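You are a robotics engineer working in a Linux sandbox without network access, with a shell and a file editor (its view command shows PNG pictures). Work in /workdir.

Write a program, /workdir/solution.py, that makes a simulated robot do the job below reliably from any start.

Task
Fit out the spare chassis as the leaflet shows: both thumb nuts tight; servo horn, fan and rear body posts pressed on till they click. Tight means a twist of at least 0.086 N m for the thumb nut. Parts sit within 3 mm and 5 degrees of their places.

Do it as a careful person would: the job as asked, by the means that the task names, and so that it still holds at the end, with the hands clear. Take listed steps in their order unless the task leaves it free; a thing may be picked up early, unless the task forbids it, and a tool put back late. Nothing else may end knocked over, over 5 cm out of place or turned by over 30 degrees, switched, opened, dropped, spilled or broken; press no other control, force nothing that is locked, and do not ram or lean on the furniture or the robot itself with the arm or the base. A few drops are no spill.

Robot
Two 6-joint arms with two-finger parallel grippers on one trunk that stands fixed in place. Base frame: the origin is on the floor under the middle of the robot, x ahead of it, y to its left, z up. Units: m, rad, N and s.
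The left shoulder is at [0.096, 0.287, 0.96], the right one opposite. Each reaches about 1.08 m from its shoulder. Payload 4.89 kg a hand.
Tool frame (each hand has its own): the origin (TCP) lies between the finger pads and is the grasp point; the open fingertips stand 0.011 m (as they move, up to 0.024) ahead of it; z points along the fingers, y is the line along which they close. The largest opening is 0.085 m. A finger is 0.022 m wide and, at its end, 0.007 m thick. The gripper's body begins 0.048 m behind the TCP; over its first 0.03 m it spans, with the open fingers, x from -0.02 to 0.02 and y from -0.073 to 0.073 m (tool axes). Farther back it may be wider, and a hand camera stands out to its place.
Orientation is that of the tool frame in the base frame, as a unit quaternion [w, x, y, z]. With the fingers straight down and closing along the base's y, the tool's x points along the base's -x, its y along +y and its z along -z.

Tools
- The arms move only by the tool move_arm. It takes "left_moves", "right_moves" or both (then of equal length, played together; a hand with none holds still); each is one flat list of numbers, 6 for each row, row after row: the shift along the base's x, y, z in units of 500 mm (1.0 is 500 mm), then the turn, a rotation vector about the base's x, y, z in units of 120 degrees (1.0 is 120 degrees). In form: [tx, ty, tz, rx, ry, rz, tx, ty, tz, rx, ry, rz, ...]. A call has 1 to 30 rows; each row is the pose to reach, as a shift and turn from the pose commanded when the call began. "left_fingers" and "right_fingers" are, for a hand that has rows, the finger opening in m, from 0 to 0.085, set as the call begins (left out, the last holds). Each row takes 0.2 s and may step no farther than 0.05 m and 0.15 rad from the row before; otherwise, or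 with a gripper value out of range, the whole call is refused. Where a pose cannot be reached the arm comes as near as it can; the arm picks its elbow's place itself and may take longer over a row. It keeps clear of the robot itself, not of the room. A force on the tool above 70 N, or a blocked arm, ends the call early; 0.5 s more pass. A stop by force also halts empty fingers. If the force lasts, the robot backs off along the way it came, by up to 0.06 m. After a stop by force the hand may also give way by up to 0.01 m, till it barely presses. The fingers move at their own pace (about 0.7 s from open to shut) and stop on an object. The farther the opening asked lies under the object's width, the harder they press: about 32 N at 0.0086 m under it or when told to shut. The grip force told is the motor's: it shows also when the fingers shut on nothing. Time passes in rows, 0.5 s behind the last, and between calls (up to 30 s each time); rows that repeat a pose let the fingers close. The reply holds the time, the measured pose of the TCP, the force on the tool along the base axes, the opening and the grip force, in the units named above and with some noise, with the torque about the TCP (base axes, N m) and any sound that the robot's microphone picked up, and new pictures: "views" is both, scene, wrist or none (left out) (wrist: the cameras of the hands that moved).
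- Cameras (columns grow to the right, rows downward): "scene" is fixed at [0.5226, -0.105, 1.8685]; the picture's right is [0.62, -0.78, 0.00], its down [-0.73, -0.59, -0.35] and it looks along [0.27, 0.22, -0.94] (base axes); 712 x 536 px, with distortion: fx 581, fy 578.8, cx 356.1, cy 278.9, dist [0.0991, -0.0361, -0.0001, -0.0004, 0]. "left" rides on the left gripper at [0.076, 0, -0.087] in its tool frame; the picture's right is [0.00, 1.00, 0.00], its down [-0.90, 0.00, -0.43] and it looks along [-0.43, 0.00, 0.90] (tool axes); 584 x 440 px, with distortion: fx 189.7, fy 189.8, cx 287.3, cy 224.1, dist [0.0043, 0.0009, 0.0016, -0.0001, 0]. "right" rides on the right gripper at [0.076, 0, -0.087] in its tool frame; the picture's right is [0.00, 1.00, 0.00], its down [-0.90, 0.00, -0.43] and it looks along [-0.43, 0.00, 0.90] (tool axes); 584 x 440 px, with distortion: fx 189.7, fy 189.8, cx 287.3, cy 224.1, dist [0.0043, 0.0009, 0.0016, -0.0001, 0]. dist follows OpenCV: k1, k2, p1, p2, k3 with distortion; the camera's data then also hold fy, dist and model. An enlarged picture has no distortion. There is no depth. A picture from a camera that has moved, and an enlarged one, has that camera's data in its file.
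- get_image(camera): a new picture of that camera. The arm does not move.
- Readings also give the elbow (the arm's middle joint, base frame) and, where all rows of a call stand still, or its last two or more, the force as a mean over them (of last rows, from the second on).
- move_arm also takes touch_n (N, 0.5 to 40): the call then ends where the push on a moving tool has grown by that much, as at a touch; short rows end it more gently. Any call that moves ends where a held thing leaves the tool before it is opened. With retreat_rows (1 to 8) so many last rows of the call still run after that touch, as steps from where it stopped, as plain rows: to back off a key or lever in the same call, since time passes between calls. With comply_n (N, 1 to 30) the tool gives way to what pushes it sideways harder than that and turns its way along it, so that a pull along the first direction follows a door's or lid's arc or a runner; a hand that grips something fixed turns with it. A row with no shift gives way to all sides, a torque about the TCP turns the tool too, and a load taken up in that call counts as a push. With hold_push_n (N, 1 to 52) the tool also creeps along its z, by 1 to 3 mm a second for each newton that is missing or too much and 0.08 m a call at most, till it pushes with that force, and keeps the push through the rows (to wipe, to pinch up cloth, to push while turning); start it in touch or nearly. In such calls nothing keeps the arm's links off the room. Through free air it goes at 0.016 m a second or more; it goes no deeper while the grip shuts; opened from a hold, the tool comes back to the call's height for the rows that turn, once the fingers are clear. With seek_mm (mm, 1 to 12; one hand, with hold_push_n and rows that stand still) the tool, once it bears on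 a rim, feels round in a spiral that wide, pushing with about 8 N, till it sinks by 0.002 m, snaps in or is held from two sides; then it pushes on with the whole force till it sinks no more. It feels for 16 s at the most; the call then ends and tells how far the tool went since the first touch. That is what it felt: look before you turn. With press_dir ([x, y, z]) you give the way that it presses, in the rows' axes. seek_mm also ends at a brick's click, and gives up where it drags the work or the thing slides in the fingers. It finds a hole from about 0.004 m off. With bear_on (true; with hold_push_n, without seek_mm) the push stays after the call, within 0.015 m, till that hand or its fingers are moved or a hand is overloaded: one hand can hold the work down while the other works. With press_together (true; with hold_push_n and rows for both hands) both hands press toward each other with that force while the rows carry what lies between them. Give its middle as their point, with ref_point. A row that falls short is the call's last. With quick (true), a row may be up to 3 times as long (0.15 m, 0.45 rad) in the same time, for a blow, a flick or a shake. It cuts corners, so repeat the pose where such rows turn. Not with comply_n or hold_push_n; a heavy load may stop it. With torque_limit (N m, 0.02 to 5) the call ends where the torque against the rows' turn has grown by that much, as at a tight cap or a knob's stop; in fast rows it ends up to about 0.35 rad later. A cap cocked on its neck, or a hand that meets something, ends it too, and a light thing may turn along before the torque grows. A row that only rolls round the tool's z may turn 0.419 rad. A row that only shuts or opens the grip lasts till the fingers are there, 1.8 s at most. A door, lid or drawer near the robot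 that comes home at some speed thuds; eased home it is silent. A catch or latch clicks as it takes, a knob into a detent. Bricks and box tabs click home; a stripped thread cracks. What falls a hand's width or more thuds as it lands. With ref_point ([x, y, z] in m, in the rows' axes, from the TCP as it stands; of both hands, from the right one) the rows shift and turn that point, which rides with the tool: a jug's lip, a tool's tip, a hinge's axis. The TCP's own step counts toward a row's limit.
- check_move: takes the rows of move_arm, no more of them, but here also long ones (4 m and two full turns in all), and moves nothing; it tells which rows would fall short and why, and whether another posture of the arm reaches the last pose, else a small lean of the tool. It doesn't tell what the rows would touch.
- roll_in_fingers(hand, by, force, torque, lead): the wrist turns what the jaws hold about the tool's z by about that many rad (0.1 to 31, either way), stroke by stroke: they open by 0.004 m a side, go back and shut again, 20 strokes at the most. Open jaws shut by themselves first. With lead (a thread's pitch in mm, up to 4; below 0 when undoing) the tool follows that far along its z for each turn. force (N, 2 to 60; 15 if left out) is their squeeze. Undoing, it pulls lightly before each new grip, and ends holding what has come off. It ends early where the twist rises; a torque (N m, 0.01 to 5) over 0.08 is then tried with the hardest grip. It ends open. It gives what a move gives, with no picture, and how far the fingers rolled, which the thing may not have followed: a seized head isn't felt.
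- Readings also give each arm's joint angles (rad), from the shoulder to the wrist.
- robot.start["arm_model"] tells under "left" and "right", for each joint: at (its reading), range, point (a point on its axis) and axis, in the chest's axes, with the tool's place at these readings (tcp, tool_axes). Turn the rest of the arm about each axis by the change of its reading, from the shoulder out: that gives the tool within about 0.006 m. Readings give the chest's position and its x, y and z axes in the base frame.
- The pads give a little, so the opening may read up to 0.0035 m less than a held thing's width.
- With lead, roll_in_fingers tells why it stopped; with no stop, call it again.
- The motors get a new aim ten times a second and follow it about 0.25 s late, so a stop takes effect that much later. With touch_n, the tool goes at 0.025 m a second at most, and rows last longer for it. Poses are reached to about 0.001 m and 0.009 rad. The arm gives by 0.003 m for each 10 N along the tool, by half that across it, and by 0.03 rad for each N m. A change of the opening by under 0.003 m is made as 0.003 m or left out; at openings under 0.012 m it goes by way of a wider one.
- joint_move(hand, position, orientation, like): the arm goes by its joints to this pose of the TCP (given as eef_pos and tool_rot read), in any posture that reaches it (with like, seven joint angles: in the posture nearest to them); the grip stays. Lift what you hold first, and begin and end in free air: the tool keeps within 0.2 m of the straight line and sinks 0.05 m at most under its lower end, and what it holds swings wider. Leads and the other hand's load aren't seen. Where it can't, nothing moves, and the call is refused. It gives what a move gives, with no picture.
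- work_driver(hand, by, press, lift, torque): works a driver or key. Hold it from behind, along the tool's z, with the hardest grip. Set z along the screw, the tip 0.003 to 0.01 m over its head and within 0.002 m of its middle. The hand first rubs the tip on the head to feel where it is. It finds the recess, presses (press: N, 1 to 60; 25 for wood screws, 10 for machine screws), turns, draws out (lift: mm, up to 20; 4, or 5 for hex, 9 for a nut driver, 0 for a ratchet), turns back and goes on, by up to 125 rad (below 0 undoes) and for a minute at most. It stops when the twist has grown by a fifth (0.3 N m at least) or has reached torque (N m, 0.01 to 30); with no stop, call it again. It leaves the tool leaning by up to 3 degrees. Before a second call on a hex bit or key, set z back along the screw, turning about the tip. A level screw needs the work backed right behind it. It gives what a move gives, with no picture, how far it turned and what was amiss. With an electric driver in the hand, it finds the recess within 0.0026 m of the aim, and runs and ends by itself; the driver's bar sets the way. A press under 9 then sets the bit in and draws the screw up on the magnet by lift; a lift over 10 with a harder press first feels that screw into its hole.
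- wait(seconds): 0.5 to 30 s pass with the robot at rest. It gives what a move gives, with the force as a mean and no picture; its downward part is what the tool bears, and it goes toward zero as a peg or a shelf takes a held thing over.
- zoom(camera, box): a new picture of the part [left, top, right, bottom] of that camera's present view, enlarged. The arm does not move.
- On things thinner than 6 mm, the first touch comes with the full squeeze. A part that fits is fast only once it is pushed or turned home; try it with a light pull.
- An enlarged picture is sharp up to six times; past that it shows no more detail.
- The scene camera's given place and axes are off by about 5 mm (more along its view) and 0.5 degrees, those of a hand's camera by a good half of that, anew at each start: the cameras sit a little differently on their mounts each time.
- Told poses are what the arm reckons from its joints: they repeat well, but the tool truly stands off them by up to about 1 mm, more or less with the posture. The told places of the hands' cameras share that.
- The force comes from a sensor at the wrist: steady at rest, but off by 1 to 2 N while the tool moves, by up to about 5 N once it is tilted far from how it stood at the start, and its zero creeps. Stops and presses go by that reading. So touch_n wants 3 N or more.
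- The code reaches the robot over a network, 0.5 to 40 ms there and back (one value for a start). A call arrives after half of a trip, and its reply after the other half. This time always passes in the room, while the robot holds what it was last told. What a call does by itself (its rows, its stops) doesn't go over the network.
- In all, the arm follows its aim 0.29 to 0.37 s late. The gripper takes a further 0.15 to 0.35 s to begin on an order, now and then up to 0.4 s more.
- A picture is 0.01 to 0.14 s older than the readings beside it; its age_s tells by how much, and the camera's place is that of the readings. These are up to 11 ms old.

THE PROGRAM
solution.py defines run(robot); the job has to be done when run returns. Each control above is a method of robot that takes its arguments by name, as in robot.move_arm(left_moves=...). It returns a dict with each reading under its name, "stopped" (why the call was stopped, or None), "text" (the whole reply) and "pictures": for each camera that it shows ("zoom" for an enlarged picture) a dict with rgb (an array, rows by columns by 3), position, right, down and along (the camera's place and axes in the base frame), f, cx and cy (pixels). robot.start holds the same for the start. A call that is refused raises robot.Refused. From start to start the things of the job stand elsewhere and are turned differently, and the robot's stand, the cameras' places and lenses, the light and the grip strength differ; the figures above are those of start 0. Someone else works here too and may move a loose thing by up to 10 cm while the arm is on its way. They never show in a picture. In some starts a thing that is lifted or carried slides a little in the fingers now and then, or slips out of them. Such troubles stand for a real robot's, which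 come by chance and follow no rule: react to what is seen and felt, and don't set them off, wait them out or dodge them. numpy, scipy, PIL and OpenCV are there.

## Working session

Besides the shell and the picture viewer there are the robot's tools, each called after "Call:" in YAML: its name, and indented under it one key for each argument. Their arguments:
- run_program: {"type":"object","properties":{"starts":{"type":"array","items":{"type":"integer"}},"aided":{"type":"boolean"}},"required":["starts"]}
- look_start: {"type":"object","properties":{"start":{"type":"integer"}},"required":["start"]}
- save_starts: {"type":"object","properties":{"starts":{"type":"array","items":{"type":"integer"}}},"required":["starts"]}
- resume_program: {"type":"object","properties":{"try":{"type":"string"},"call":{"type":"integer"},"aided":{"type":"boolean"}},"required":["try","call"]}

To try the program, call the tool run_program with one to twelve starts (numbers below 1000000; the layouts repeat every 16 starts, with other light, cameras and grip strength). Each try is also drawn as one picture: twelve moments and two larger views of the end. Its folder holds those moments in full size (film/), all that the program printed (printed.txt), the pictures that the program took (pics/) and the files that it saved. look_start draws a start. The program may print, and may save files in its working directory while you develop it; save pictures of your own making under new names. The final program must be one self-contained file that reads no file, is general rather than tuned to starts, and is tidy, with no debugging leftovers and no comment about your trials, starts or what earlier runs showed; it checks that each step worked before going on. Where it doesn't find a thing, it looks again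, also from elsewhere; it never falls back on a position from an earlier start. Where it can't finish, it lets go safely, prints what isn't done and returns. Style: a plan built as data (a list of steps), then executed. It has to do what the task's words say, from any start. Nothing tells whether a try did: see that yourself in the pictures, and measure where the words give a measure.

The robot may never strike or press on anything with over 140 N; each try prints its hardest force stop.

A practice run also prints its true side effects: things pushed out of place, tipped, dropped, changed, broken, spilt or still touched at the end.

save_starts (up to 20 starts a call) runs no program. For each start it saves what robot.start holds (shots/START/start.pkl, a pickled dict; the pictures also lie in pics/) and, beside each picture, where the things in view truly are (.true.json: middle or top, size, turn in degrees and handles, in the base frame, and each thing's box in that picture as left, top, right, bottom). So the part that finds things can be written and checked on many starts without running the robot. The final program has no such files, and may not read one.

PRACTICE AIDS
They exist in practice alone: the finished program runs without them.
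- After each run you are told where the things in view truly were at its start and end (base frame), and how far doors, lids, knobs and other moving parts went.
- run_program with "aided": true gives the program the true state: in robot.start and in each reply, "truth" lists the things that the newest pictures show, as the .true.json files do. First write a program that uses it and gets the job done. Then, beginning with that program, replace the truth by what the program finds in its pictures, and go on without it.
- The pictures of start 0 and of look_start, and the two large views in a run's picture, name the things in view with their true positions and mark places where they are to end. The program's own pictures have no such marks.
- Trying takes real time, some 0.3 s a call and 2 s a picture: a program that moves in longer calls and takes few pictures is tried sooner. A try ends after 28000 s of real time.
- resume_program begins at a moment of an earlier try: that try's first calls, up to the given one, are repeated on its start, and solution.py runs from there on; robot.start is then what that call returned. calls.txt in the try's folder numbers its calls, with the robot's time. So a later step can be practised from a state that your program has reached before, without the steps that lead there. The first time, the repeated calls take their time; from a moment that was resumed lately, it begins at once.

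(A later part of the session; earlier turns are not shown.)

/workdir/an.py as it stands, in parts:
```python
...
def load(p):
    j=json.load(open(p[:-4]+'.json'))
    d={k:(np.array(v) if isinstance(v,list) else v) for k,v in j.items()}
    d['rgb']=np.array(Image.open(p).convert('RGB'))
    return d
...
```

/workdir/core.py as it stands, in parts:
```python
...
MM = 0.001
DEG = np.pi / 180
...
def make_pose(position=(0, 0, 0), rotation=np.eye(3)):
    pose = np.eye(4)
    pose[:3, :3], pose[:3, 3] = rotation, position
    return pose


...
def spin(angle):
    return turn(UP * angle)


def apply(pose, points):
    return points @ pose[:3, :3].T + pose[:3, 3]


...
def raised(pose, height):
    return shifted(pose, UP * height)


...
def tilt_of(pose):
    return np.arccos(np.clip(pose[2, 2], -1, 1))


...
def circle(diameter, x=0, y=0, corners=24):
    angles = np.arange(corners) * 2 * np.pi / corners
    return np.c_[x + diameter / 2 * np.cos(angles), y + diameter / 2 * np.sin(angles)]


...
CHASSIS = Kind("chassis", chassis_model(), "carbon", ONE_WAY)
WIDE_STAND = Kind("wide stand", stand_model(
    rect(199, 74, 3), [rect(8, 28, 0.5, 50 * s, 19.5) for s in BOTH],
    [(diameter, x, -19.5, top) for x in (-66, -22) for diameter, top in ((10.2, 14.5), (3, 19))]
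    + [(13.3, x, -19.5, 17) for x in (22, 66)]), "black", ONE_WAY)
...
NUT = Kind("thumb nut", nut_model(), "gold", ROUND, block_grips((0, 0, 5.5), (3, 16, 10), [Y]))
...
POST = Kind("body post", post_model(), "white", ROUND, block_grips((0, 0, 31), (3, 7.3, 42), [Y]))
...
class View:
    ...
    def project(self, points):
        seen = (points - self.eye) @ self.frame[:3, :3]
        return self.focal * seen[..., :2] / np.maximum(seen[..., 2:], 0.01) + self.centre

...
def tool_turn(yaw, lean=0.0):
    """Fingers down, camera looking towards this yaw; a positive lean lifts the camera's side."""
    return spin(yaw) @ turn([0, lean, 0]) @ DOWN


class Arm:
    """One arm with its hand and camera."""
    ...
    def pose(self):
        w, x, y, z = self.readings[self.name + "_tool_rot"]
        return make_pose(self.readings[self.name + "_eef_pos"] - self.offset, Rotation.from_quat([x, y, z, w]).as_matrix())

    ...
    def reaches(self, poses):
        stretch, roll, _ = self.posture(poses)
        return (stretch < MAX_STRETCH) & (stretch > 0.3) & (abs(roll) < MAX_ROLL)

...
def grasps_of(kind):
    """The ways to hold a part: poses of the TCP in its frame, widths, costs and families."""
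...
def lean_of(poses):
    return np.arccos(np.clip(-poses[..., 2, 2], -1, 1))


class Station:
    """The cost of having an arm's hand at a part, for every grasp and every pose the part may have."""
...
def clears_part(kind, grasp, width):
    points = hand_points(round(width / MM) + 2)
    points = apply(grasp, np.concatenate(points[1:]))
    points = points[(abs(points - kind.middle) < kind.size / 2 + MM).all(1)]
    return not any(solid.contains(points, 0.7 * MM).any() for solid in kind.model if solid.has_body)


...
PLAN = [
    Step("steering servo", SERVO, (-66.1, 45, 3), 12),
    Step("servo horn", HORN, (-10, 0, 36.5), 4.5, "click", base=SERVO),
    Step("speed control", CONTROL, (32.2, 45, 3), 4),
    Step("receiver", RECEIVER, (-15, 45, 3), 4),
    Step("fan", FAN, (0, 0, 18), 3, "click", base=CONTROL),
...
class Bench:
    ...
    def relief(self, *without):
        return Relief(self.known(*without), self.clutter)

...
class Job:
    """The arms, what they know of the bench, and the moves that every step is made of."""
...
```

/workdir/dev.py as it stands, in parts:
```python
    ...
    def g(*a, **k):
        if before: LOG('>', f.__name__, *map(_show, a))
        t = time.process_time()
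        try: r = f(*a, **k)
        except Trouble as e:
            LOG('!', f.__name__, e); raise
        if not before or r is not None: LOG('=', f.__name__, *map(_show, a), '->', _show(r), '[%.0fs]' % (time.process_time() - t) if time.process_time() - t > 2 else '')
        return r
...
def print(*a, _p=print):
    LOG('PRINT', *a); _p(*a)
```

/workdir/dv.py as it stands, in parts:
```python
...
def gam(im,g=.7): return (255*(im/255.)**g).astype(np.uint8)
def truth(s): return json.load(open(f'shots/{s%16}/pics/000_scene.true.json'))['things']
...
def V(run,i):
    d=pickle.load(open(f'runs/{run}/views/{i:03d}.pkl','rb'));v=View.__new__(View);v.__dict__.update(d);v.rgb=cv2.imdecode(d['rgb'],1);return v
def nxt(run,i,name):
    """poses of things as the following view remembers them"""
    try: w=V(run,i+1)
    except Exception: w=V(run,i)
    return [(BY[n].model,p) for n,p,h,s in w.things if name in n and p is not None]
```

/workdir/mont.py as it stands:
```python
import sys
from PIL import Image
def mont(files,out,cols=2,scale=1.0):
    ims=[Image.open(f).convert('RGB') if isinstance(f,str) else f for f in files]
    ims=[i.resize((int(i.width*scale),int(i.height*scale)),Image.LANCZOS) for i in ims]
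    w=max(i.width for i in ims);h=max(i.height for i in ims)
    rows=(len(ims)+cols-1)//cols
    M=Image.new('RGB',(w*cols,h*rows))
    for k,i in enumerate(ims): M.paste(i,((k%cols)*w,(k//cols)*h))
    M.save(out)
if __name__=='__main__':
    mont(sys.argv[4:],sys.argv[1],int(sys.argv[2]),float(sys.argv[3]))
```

```bash
cd /workdir && for s in 0 1 3 8 9 15; do echo "== $s"; awk '/^> seat/{n=$4" "$5; printf "\n %s:", n} /hold_=/{match($0,/hold_=[0-9]+/); p=substr($0,RSTART+6,RLENGTH-6); match($0,/-> \[[^]]*\]/); z=substr($0,RSTART+4,RLENGTH-5); k=split(z,a," "); printf " %s@%s%s", p, a[k], ($0~/snap/?"*":"")} /^  left /{printf " (%s)", $2} /touch=4.0/{match($0,/-> \[[^]]*\]/); z=substr($0,RSTART+4,RLENGTH-5); k=split(z,a," "); printf " t%s", a[k]}' runs/026_start$s/log.txt | grep "horn\|fan\|post"; done; python3 - <<'E'
from dv import *
for s in range(16):
    print(s, ' '.join('%s(%.2f,%.2f,y%.0f)'%(t['name'].split()[-1][:4],*t['centre'][:2],t['yaw']) for t in truth(s) if t['name'] in('foam bumper','spare chassis') or t['centre'][0]>.93))
E
```

```text
== 0
 servo horn: (11.3) t808. 10@807.7 16@807.5 22@806.5*
 fan fan: (9.9) t792.9 10@792.5 16@791.2*
 body post: (17.3) t821.5 10@821.3 16@820.3*
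 body post: (17.1) t829.7 10@829.6 16@820.6*
== 1
 servo horn: (11.4) t810.8 10@808.5 16@807.4*
 fan fan: (9.8) t792.1 10@791.9 16@791.7 22@790.7*
 body post: (17.2) t821.8 10@821.6 16@820.5*
 body post: t836.7 10@836.4 16@835.4*
== 3
 servo horn: (11.1) t805.7 10@805.5 16@805.3 22@801.7*
 fan fan: (10.3) t790.5 10@790.2 16@789.1*
== 8
 servo horn: (11.3) t806.4 10@806.2 16@805.7 22@801.9 30@801.6 (-4.2)
 servo horn: (11.4) t807. 10@806.6 16@806.4 22@803.*
 fan fan: (9.3) t791.6 10@791.3 16@791.4 22@790.1*
 body post: (17.3) t846.1 10@845.9 16@845.*
 body post: (16.7) t846. 10@845.8 16@844.9*
== 9
 servo horn: (11.5) t809.6 10@806.7 16@804.6 22@801.4 30@801.3 (-5.3)
 servo horn: (11.5) t806.9 10@806.6 16@805.4 22@801.4 30@801.3 (-6.1)
 servo horn: (11.8) t807.5 10@807.3 16@805.9 22@802.8 30@802.7 (-5.3)
 servo horn: (11.4) t810.2 10@808.2 16@808. 22@806.8*
 fan fan: (9.6) t791.4 10@791.1 16@789.9*
 body post: (17.2) t821.5 10@821.3 16@820.3*
 body post: (16.3) t846.1 10@845.9 16@844.8*
== 15
 servo horn: (11.2) t807.3 10@806.9 16@805.8 22@801. 30@801. (-6.0)
 servo horn: (11.9) t806.4 10@806.2 16@804.8 22@801.1 30@801. (-5.8)
 servo horn: (11.3) t807.3 10@807.1 16@805.8 22@802.3 30@802.2 (-5.6)
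 servo horn: (11.3) t807.4 10@807.2 16@806.8 22@805.9*
 fan fan: (9.9) t792.3 10@792. 16@791.9 22@791.*
0 chas(0.71,0.21,y-76) cont(0.98,0.42,y82) bump(1.03,0.53,y-138)
1 chas(0.74,0.27,y104) pack(0.95,0.09,y32) rece(0.96,0.48,y-137) bump(0.86,0.63,y-79) plat(0.97,0.54,y-172) fan(0.97,0.22,y-171)
2 chas(0.70,0.16,y90) rece(0.95,-0.01,y29) cont(0.97,-0.08,y-8) bump(0.86,0.56,y-37) fan(0.97,-0.27,y-174)
3 chas(0.82,0.28,y-91) rece(0.97,0.36,y7) bump(1.01,0.53,y-174) fan(0.98,-0.04,y136)
4 chas(0.75,0.05,y-96) rece(0.95,0.22,y91) cont(0.98,0.34,y-45) bump(0.94,0.46,y-165) fan(0.97,0.09,y-3)
5 chas(0.79,0.29,y-91) rece(0.98,0.48,y-144) cont(1.00,-0.01,y59) bump(0.99,0.59,y-141) plat(0.96,0.34,y-169) fan(0.95,0.20,y-177)
6 chas(0.67,0.26,y-81) stra(0.96,-0.20,y-154) serv(0.97,0.48,y-141) bump(0.94,0.69,y-23) plat(0.94,0.40,y159) fan(1.02,-0.00,y-99)
7 chas(0.75,0.27,y86) rece(0.94,0.32,y178) bump(1.04,0.51,y132)
8 chas(0.72,0.07,y-94) rece(1.00,0.25,y75) bump(0.78,0.46,y-174) plat(0.94,0.49,y-84)
9 chas(0.81,0.18,y-92) pack(1.05,-0.15,y-47) rece(0.97,0.16,y-95) cont(0.95,0.26,y154) bump(0.97,0.50,y-95) plat(0.95,0.37,y-108) fan(0.96,0.03,y134)
10 chas(0.71,0.14,y-86) pack(0.96,-0.04,y88) bump(1.04,0.46,y-91) fan(0.96,0.14,y-4)
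11 chas(0.75,0.10,y-95) cont(0.98,-0.12,y-43) bump(0.74,0.43,y97) plat(0.98,0.39,y15)
12 chas(0.72,0.03,y-72) pack(0.95,-0.42,y37) stra(0.95,-0.10,y77) rece(0.97,0.35,y-125) cont(0.94,0.22,y146) bump(0.94,0.52,y169)
13 chas(0.71,0.21,y-88) pack(0.96,-0.25,y53) cont(0.99,0.04,y90) bump(0.83,0.61,y-121) plat(0.97,0.46,y98)
14 chas(0.82,0.15,y-96) pack(0.96,-0.22,y-131) rece(1.00,0.52,y179) cont(1.00,-0.05,y-118) bump(0.79,0.54,y168) fan(0.99,0.06,y8)
15 chas(0.79,0.07,y-92) pack(0.95,-0.28,y15) cont(1.00,0.06,y-164) bump(0.97,0.28,y0) plat(0.96,0.47,y103) fan(0.96,-0.04,y164)
```

```bash
cd /workdir
export OMP_NUM_THREADS=1; python3 - <<'E'
from dv import *
S0=pickle.load(open('shots/0/start.pkl','rb'));A=Arm(None,'left',dict(S0))
for lean in (0,6,10,14,18,25,45,60):
    o=[]
    for y in (.28,.53,.7):
        best=0
        for x in np.arange(.85,1.25,.002):
            for R in (tool_turn(0,-lean*DEG),):
                R=R@spin(np.pi/2); tip=np.array([x,y,.75]); h=make_pose(tip-R[:,2]*.021,R)
                if A.reaches(h) and A.reaches(raised(h,.08)): best=x
        o.append(round(best,3))
    print(lean,o,R[:,2])
E
grep -n "strap" runs/026_start9/log.txt | head -20 | cut -c1-150
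```

```text
0 [np.float64(0.952), np.float64(0.958), np.float64(0.92)] [ 0.  0. -1.]
6 [np.float64(0.982), np.float64(0.986), np.float64(0.948)] [ 0.105  0.    -0.995]
10 [np.float64(1.0), np.float64(1.004), np.float64(0.968)] [ 0.174  0.    -0.985]
14 [np.float64(1.018), np.float64(1.022), np.float64(0.986)] [ 0.242  0.    -0.97 ]
18 [np.float64(1.036), np.float64(1.04), np.float64(1.002)] [ 0.309  0.    -0.951]
25 [np.float64(1.064), np.float64(1.068), np.float64(1.032)] [ 0.423  0.    -0.906]
45 [np.float64(1.116), np.float64(1.12), np.float64(1.086)] [ 0.707  0.    -0.707]
60 [np.float64(1.124), np.float64(1.13), np.float64(1.094)] [ 0.866  0.    -0.5  ]
31:  matches battery strap  0.50 [792.  -38.7 749. ] T0.0 y166.2 [8s]
714:> carry_out  battery strap
715:> mount  battery strap battery strap
716:> find  battery strap
717:> inspect  battery strap
724:= locate battery strap  [792.  -38.7 749. ] T0.0 y166.2  0.012 -> 0.696 [793.5 -33.7 752.2] T115.7 y-12.9 [15s]
725:= inspect  battery strap -> True [16s]
726:! route there is no way to take the battery strap
727:! mount there is no way to take the battery strap
728:PRINT At the battery strap: there is no way to take the battery strap.
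729:> recover  battery strap
730:> mount  battery strap battery strap
731:> find  battery strap
732:> inspect  battery strap
739:= locate battery strap  [793.5 -33.7 752.2] T115.7 y-12.9  0.012 -> 0.728 [793.4 -33.5 751.6] T116.3 y-12.9 [14s]
740:= inspect  battery strap -> True [16s]
741:! route there is no way to take the battery strap
742:! mount there is no way to take the battery strap
743:PRINT At the battery strap: there is no way to take the battery strap.
744:> recover  battery strap
```

```bash
cd /workdir && sed -n 717,723p runs/026_start9/log.txt | grep view; grep -n "strap" runs/026_start8/log.txt | grep "locate\|route" | cut -c1-150; cat sv.py bv.py; grep -n "nut" runs/026_start15/log.txt | grep "locate\|route\|PRINT\|matches" | cut -c1-170
```

```text
  view 101 zoom 2.0
  view 102 zoom 2.6
475:= locate battery strap  [ 720.5 -175.1  746. ] T0.0 y2.8  0.012 -> 0.852 [ 716.9 -176.8  753. ] T173.1 y3.3 [10s]
477:! route there is no way to take the battery strap
490:= locate battery strap  [ 716.9 -176.8  753. ] T173.1 y3.3  0.012 -> 0.857 [ 717.2 -177.   753.4] T172.2 y3.2 
492:! route there is no way to take the battery strap
505:= locate battery strap  [ 717.2 -177.   753.4] T172.2 y3.2  0.012 -> 0.863 [ 717.7 -177.   752.6] T9.7 y3.3 
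507:= route   battery strap battery strap -> right c0.8 lean 10/0 w12/24/20 True 
615:= locate battery strap  [840.2 -49.7 742.5] T0.5 y90.3  0.012 -> 0.841 [841.3 -50.2 738.7] T3.8 y90.8 [11s]
617:= route   battery strap battery strap -> right c1.9 lean 4/0 w12/24/20 True 
# sv.py run out cols scale idx[:name] ...
from dv import *
run=sys.argv[1];I=[]
for a in sys.argv[4:]:
    i,_,n=a.partition(':');v=V(run,int(i))
    I.append(draw(v,[x for m in n.split(',') for x in nxt(run,int(i),m)] if n else [],float(sys.argv[3])))
mont(I,'v/a.png',int(sys.argv[2]))
# bv.py cols name run:idx ... : a thing (as next view remembers it), cropped and enlarged
from dv import *
I=[]
for a in sys.argv[3:]:
    run,i=a.split(':');v=V(run,int(i));it=nxt(run,int(i),sys.argv[2])[:1];k=[k for k in BY.values() if k.model is it[0][0]][0]
    q=v.project(apply(it[0][1],k.corners));s=440/np.ptp(q,axis=0).max();im=draw(v,it,s)
    lo=(q.min(0)*s-35).astype(int);I.append(im.crop((*lo,*(q.max(0)*s+35).astype(int))))
mont(I,'v/a.png',int(sys.argv[1]))
40:  matches thumb nut  0.56 [ 811.6 -223.4  749. ] T0.0 y-6.9 | 0.33 [ 774.4 -226.   749. ] T0.0 y13.7 [1s]
41:  matches thumb nut  0.33 [ 774.4 -226.   749. ] T0.0 y13.7 | 0.18 [745.3 160.  788. ] T0.0 y6.9 [1s]
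880:= locate thumb nut  [ 811.6 -223.4  749. ] T0.0 y-6.9  0.012 -> 1.01 [ 806.9 -221.3  750.7] T36.9 y21.5 
882:! route there is no way to take the thumb nut
884:PRINT At the front thumb nut: there is no way to take the thumb nut.
894:= locate thumb nut  [ 806.9 -221.3  750.7] T36.9 y21.5  0.012 -> 1.02 [ 807.  -221.2  750.6] T37.0 y44.9 
896:! route there is no way to take the thumb nut
898:PRINT At the front thumb nut: there is no way to take the thumb nut.
908:= locate thumb nut  [ 807.  -221.2  750.6] T37.0 y44.9  0.012 -> 1 [ 807.  -221.2  749.9] T36.8 y48.2 
910:= route   thumb nut front thumb nut -> right c6.3 lean 29/15 w16/28/24 True [2s]
1075:= locate thumb nut  [ 774.4 -226.   749. ] T0.0 y13.7  0.012 -> 0.981 [ 768.9 -223.6  753.7] T91.0 y78.7 [5s]
1077:! route there is no way to take the thumb nut
1079:PRINT At the rear thumb nut: there is no way to take the thumb nut.
1089:= locate thumb nut  [ 768.9 -223.6  753.7] T91.0 y78.7  0.012 -> 0.99 [ 779.6 -225.8  753.3] T89.0 y-101.9 [7s]
1091:= route   thumb nut rear thumb nut -> right c1.7 lean 37/23 w16/28/24 False [4s]
1118:= locate thumb nut  [659.8 -29.6 742.9] T29.8 y14.9  0.012 -> 0.97 [661.  -29.3 739.3] T0.0 y20.7 
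1120:= route   thumb nut rear thumb nut -> left c0.9 lean 0/0 w16/28/24 True 
1293:PRINT At the rear thumb nut: the nut does not take the thread.
1305:= locate thumb nut  [740.  -27.8 773.5] T0.0 y-56.4  0.012 -> 0.908 [740.9 -28.9 771.9] T0.0 y-30.3 
1307:= route   thumb nut rear thumb nut -> left c1.0 lean 0/0 w16/28/24 True 
1481:PRINT At the rear thumb nut: the nut does not take the thread.
1493:= locate thumb nut  [739.6 -28.  773.6] T0.0 y-56.4  0.012 -> 0.881 [741.1 -29.2 771.9] T0.0 y-86.5 
1495:= route   thumb nut rear thumb nut -> left c1.1 lean 7/7 w16/28/24 True 
1667:PRINT At the rear thumb nut: the nut does not take the thread.
1738:PRINT  **horn -1,1,-2 y0 T0; **nut -0,0,3 y0 T179; **bumper -56,177,-3 y91 T0; **plate -247,165,-25 y-76 T0; **post 112,31,-27 y0 T0; **post 112,85,-27 y0 T0
1739:PRINT failed ['rear thumb nut', 'foam bumper'] real 2828 cpu 379 robot 2181 calls 1239
```

```bash
cd /workdir && export OMP_NUM_THREADS=1; for l in 880 1075 1089 1118; do sed -n "$((l-7)),${l}p" runs/026_start15/log.txt | grep "  view" | tr '\n' ' '; echo; done; sed -n 468,475p runs/026_start8/log.txt | grep "  view"; cat mont.py; python3 sv.py 026_start9 2 0.9 101 102 101:strap,wide 102:strap,wide
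```

```text
  view 130 zoom 5.9   view 131 zoom 6.0 
  view 145 zoom 6.0   view 146 zoom 6.0 
  view 147 zoom 5.3   view 148 zoom 6.0 
  view 152 zoom 6.0   view 153 zoom 5.4 
  view 69 zoom 1.8
  view 70 zoom 2.1
import sys
from PIL import Image
def mont(files,out,cols=2,scale=1.0):
    ims=[Image.open(f).convert('RGB') if isinstance(f,str) else f for f in files]
    ims=[i.resize((int(i.width*scale),int(i.height*scale)),Image.LANCZOS) for i in ims]
    w=max(i.width for i in ims);h=max(i.height for i in ims)
    rows=(len(ims)+cols-1)//cols
    M=Image.new('RGB',(w*cols,h*rows))
    for k,i in enumerate(ims): M.paste(i,((k%cols)*w,(k//cols)*h))
    M.save(out)
if __name__=='__main__':
    mont(sys.argv[4:],sys.argv[1],int(sys.argv[2]),float(sys.argv[3]))
```

View /workdir/v/a.png

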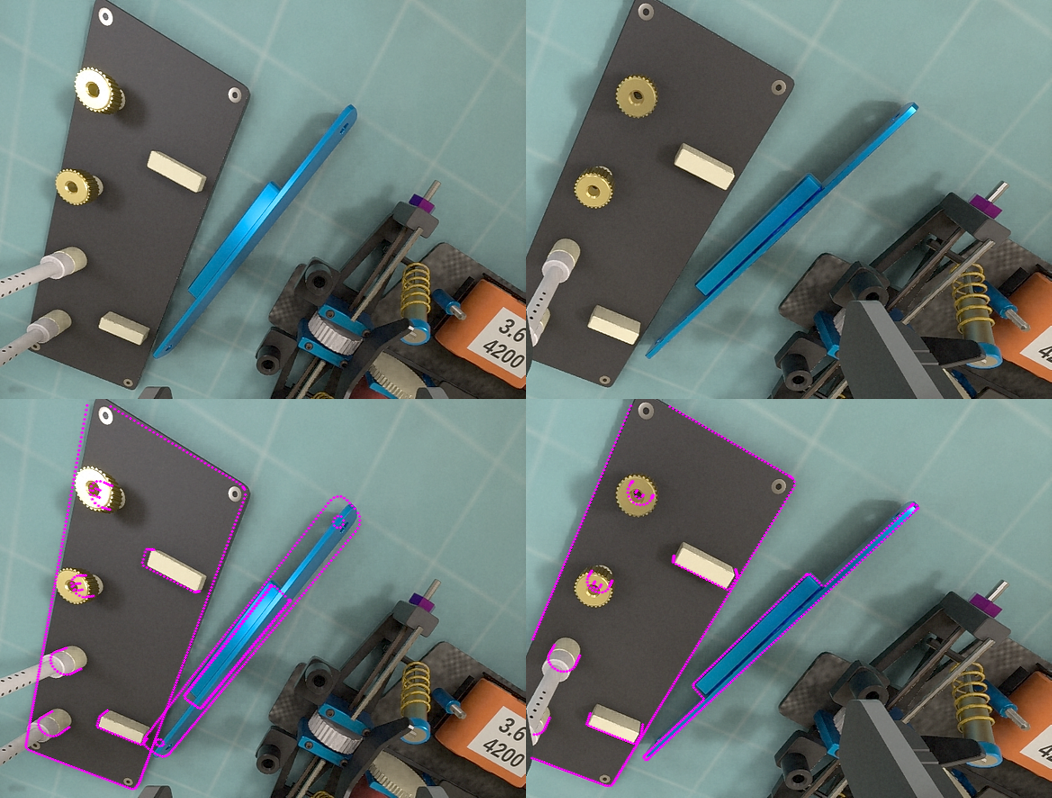

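```bash
cd /workdir && export OMP_NUM_THREADS=1; python3 - <<'E'
from dv import *
I=[]
for i in (130,131,145,146,152,153):
    v=V('026_start15',i);im=Image.fromarray(gam(v.rgb)); I.append(im.crop((122,70,462,370)))
for i in (69,70):
    v=V('026_start8',i);I.append(Image.fromarray(gam(v.rgb)).resize((398,300)))
mont(I,'v/a.png',4)
E
```

```text
(no output)
```

View /workdir/v/a.png

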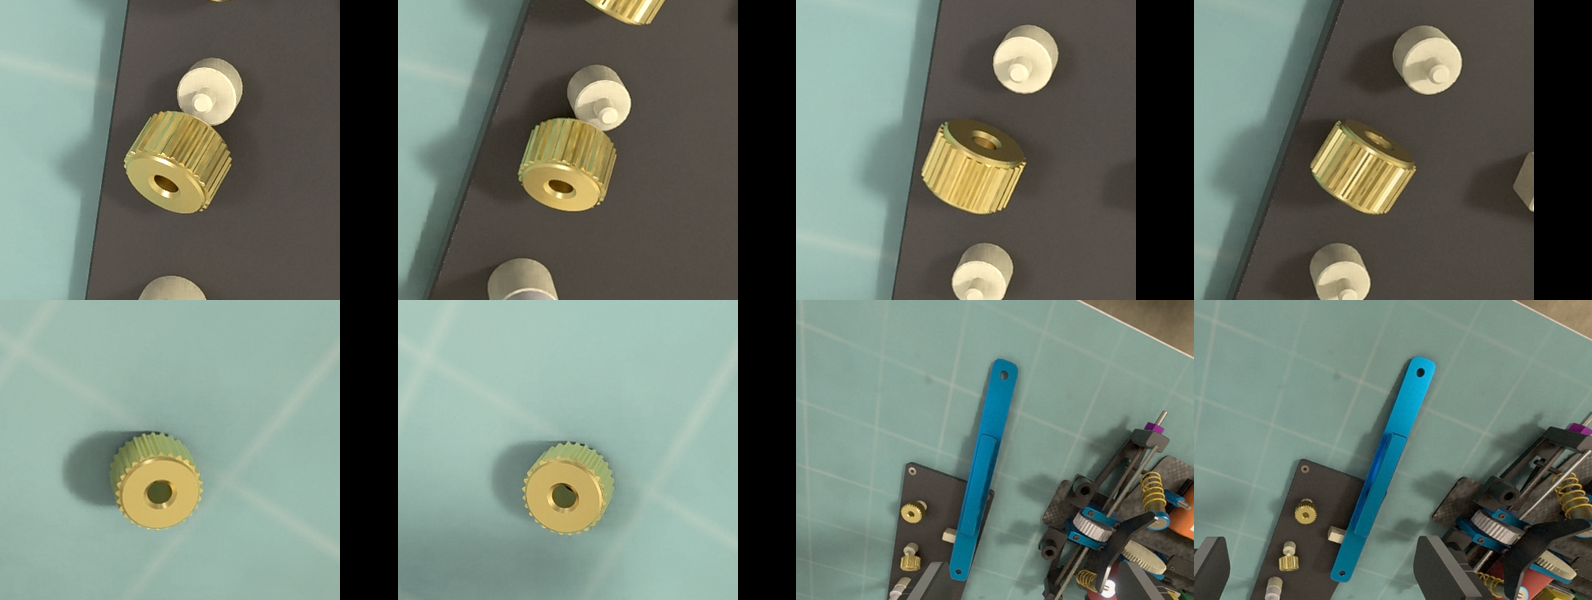

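```bash
cd /workdir && export OMP_NUM_THREADS=1; cat > n1.py <<'E'
from dv import *
import re
def nut_looks(run):
    L=open(f'runs/{run}/log.txt').read().split('\n');o=[]
    for i,l in enumerate(L):
        if l.startswith('= locate thumb'):
            o.append([int(x.split()[1]) for x in L[i-7:i] if x.startswith('  view')])
    return o
if __name__=='__main__':
  I=[]
  for run,ks in (('026_start0',[0]),('026_start1',[0]),('026_start3',[1]),('026_start15',[0,5])):
    for k in ks:
        a,b=nut_looks(run)[k]
        P=min((p for m,p in nxt(run,b,'nut')),key=lambda p:np.linalg.norm(V(run,b).project(p[:3,3])-V(run,b).size/2))
        for i in (a,b):
            v=V(run,i);g=np.mgrid[-10:10:300j,-10:10:300j];top=apply(P,np.dstack([g[0],g[1],0*g[0]+11])*MM)
            im=cv2.remap(v.rgb,v.project(top).astype(np.float32),None,cv2.INTER_CUBIC)
            for d in (4.3,5.9,14.6):
                for u in circle(d,corners=12): cv2.circle(im,(int(150+u[0]*15),int(150+u[1]*15)),1,(255,0,255),-1)
            I.append(Image.fromarray(im))
  mont(I[::2]+I[1::2],'v/a.png',5)
E
python3 n1.py
```

```text
(no output)
```

View /workdir/v/a.png

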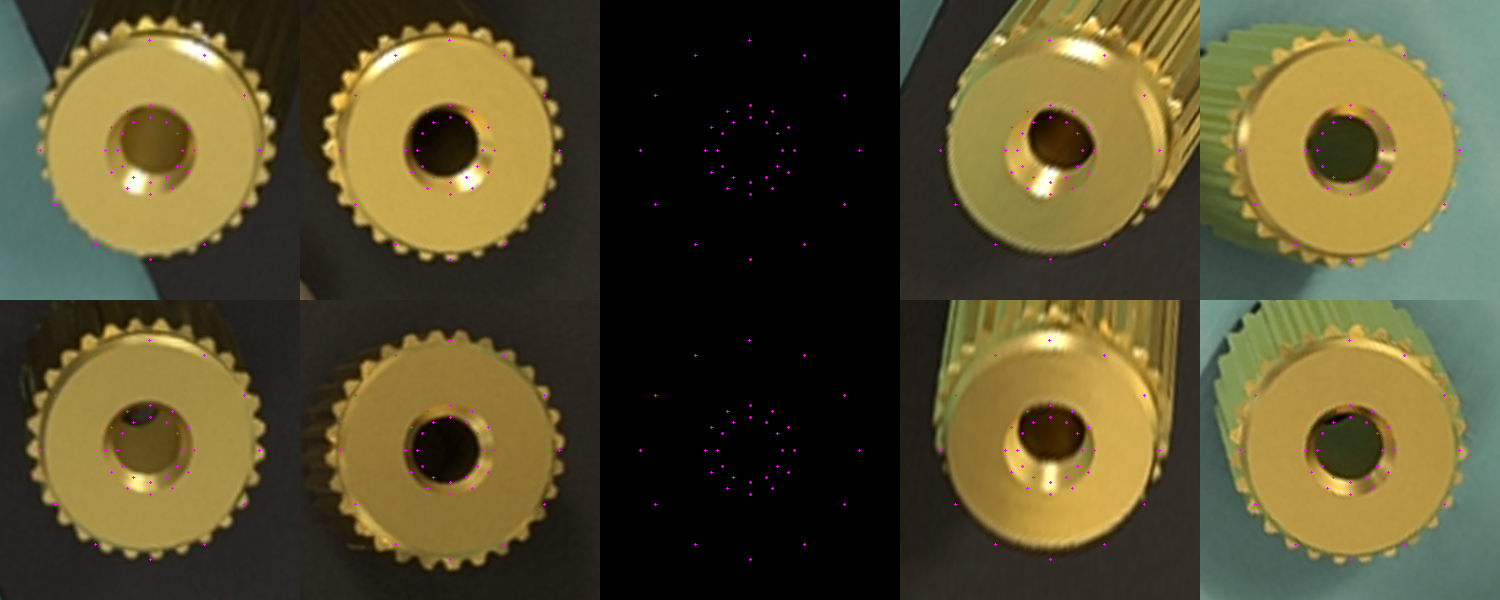

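```bash
cd /workdir && for s in 0 1 3 8 15; do echo "== $s"; awk '/^> seat/{n=$4" "$5; on=($0~/nut/); if(on) printf "\n %s:", n} on&&/^  left /{printf " (%s)", $2} /^> tighten/{c=0;f=0} /torqu=/{c++} /^> firm/{f++} /^> confirm/&&c{printf " strokes %d firm %d", c,f; c=0} /PRINT.*thread/{printf " NO THREAD %d",c;c=0} /^= firm/{printf " tw%s",$NF} /^> carry_out/{on=0}' runs/026_start$s/log.txt; echo; done; grep -B1 -A6 "learn_held battery pack" runs/026_start0/log.txt | grep "#" | cut -c1-100 | head -6; sed -n 1130,1150p runs/026_start15/log.txt | cut -c1-130
```

```text
== 0

 thumb nut: (16.2) (5.0) tw0.158 strokes 34 firm 1
 thumb nut: (16.4) (9.6) (8.4)
 thumb nut: (17.1) (8.7) (8.2)
 thumb nut: (16.3) (4.6) tw0.0393 tw0.117 tw0.15 strokes 32 firm 3
== 1

 thumb nut: (16.6) (4.6) tw0.178 strokes 34 firm 1
 thumb nut: (16.3) (5.3) tw0.0833 tw0.144 strokes 31 firm 2
== 3

 thumb nut: (16.5) (10.8) (10.3)
 thumb nut: (16.7) (9.0) (8.5)
 thumb nut: (16.2) (9.5) (5.2) tw0.147 strokes 34 firm 1
 thumb nut: (16.0) (3.9) tw0.036 tw0.105 tw0.159 strokes 32 firm 3
== 8

 thumb nut: (16.1) (4.2) tw0.141 strokes 35 firm 1
 thumb nut: (16.3) (9.3) (5.1) tw0.038 tw0.086 tw0.119 tw0.143 strokes 31 firm 4
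== 15

 thumb nut: (16.1) (4.2) tw0.13 tw0.122 strokes 34 firm 2
 thumb nut: (16.6) (1.7) NO THREAD 60
 thumb nut: (16.6) (8.1) (0.9) NO THREAD 60
 thumb nut: (16.4) (3.9) NO THREAD 60
  #208 334s move 4 -> [ 904.  -255.2  793.3] L0 F[-0.4  0.3 -3.2] Mz-0.03 w45.2 g32  
  #209 338s move 14 -> [662.6 213.7 863.8] L0 F[ 0.2  0.  -2.5] Mz-0.02 w45.2 g32  
  #235 371s move 4 -> [ 834.2 -180.7  793.3] L0 F[ 0.2  0.2 -3. ] Mz-0.01 w45.2 g32  
  #236 374s move 10 -> [680.1 142.5 863.6] L0 F[ 0.  -0.7 -2.5] Mz0.00 w45.2 g31  
  fit learn_held thumb nut share 0.92 d[-0.34 -0.03 -0.04] r[-0.    0.02 -0.  ] -> [662.2 -30.6 739.5] T0.1 y-24.4
  #737 1238s move 4 -> [662.  -30.3 782.5] L0 F[0.2 0.5 0.2] Mz-0.01 w16.0 g27  
> put_in_place  thumb nut left c0.9 lean 0/0 w16/28/24 rear thumb nut
> line_up  left thumb nut rear thumb nut [0. 0. 0.] T0.0 y-15.0
  #738 1240s move 7 -> [739.7 -28.  852.5] L0 F[-0.1  0.4  0.3] Mz0.00 w16.0 g27  
  view 156 zoom 2.8
  held thumb nut share 0.92/0.93 d[-0.02 -0.01 -0.01] r[-0.02  0.    0.03]
  fit refit chassis share 0.75 d[ 0.55 -1.43  0.13] r[-0.03 -0.06  0.04] -> [789.   50.3 740. ] T0.1 y-91.4
  #741 1244s move 1 -> [740.6 -28.9 813. ] L0 F[0.3 0.6 0.5] Mz0.00 w16.0 g27  
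  view 157 zoom 2.3
  held thumb nut share 0.87/0.88 d[-0.   -0.02 -0.01] r[-0.02 -0.01 -0.02]
  fit refit chassis share 0.79 d[-0.14  0.45 -0.03] r[ 0.02  0.03 -0.05] -> [788.9  50.8 740. ] T0.0 y-91.4
  #744 1247s move 1 -> [740.4 -28.8 812.8] L0 F[0.  0.6 0.6] Mz0.00 w16.0 g27  
> seat  left thumb nut rear thumb nut False
  left 16.6
  #745 1249s move 7 touch=4.0 -> [741.1 -28.8 797.9] L0 F[-0.3  0.8  2.3] Mz0.00 w16.0 g27 TOUCH 
  left 1.7
= seat  left thumb nut rear thumb nut False -> True 
  #746 1251s move 2 finge=0.024 -> [741.1 -28.8 797.9] L0 F[0.  0.8 0.9] Mz0.00 w24.1 g0  
  #747 1252s move 3 -> [740.3 -29.2 832.4] L0 F[ 0.   0.7 -0.5] Mz-0.01 w24.1 g0  
> confirm  thumb nut rear thumb nut 0.005
```

```bash
cd /workdir && export OMP_NUM_THREADS=1; cat >> dv.py <<'E'
def job_at(run,i,view=None):
    """job as saved before step i, with the things as a view remembers them"""
    import core
    st=pickle.load(open(f'runs/{run}/states/{i}.pkl','rb'))
    job=Job(type('R',(),dict(start=dict(st['readings'],pictures={n:d['lens'] for n,d in st['arms'].items()}))))
    for n,d in st['arms'].items(): job.arms[n].__dict__.update(d)
    job.bench.mat,job.bench.clutter=st['mat'],st['clutter']
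    for t,d in zip(job.bench.things,st['things']):
        t.__dict__.update(d);t.step=next((s for s in PLAN if s.name==d['step']),None)
    if view is not None:
        for t,(n,p,h,s) in zip(job.bench.things,V(run,view).things):
            t.pose=p;t.step=next((x for x in PLAN if x.name==s),None)
    return job
def pp(p): return '%s T%.0f y%.0f'%((p[:3,3]*1000).round(1),tilt_of(p)/DEG,np.arctan2(p[1,0],p[0,0])/DEG)
def show(r): return r and '%s c%.1f lean %.0f/%.0f w%.0f/%.0f/%.0f -> %s'%(r.arm.name,r.cost,lean_of(r.source@r.grasp)/DEG,lean_of(r.target@r.grasp)/DEG,r.width/MM,r.opening/MM,r.release/MM,pp(r.target))
E
cat > r1.py <<'E'
from dv import *
job=job_at('026_start15',8,132);B=job.bench
for t in B.things:
    if t.kind in (NUT,POST,WIDE_STAND,CHASSIS): print(t.kind.name,pp(t.pose),apply(t.pose,t.kind.middle)*1000)
part=[t for t in B.things if t.kind is NUT][0];rel=B.relief(part);poses,widths,costs,fam=grasps_of(NUT)
print(len(poses))
for arm in job.arms.values():
    src=[part.pose@make_pose(rotation=s) for s in NUT.symmetries]
    S=Station(arm,rel,NUT,np.arange(len(poses)),src,0,((12*MM,0),(8*MM,.3),(5*MM,.8)),62*DEG,.01,.08)
    ok=np.flatnonzero(np.isfinite(S.bounds.min(1)));print(arm.name,len(ok))
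    good=[g for g in ok if clears_part(NUT,poses[g],widths[g]) and S.best(g)[1] is not None]
    print(len(good),sorted({round(float(lean_of(poses[g])/DEG)) for g in good}))
E
python3 r1.py
```

```text
chassis [789.6  52.3 739.4] T0 y-92 [790.126  68.309 775.445]
wide stand [ 819.8 -199.7  739.7] T0 y-0 [ 819.789 -199.719  749.163]
body post [ 840.5 -220.6  763.8] T0 y0 [ 840.457 -220.596  785.4  ]
body post [1085.3 -167.4  754.8] T0 y18 [1085.254 -167.449  776.4  ]
thumb nut [ 806.9 -221.3  750.7] T37 y21 [ 809.997 -222.4    755.066]
thumb nut [ 774.4 -226.   749. ] T0 y14 [ 774.443 -225.968  754.5  ]
2740
right 801
511 [23, 30, 38, 45, 52, 60, 68, 75, 82, 90, 98]
left 215
189 [60, 68, 75, 82, 90]
```

```bash
cd /workdir && for s in 0 1 3 8 9 15; do awk '/^  #/{match($0,/-> \[[^]]*\]/); z=substr($0,RSTART+4,RLENGTH-5); k=split(z,a," "); Z=a[k]} /^> seat/{n=$5; on=($0~/horn|fan|post/); got=0; if(on) printf " | %s", n} on&&!got&&/^  left /{off=$2-Z; got=1} on&&got&&/touch=4.0|hold_=/{printf " %.1f%s", Z+off, ($0~/snap/?"*":"")} /^= seat/{on=0}' runs/026_start$s/log.txt; echo; done
```

```text
 | horn 1.2 0.9 0.7 -0.3* | fan 2.0 1.6 0.3* | post 0.8 0.6 -0.4* | post 8.3 8.2 -0.8*
 | horn 3.5 1.2 0.1* | fan 1.4 1.2 1.0 0.0* | post 0.6 0.4 -0.7* | post
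 | horn 1.3 1.1 0.9 -2.7* | fan 0.7 0.4 -0.7*
 | horn 0.6 0.4 -0.1 -3.9 -4.2 | horn 0.7 0.3 0.1 -3.3* | fan 1.4 1.1 1.2 -0.1* | post -0.3 -0.5 -1.4* | post 0.0 -0.2 -1.1*
 | horn 3.0 0.1 -2.0 -5.2 -5.3 | horn -0.5 -0.8 -2.0 -6.0 -6.1 | horn -0.5 -0.7 -2.1 -5.2 -5.3 | horn 2.9 0.9 0.7 -0.5* | fan 1.1 0.8 -0.4* | post 0.4 0.2 -0.8* | post -0.3 -0.5 -1.6*
 | horn 0.3 -0.1 -1.2 -6.0 -6.0 | horn -0.4 -0.6 -2.0 -5.7 -5.8 | horn -0.4 -0.6 -1.9 -5.4 -5.5 | horn 0.3 0.1 -0.3 -1.2* | fan 1.4 1.1 1.0 0.1*
```

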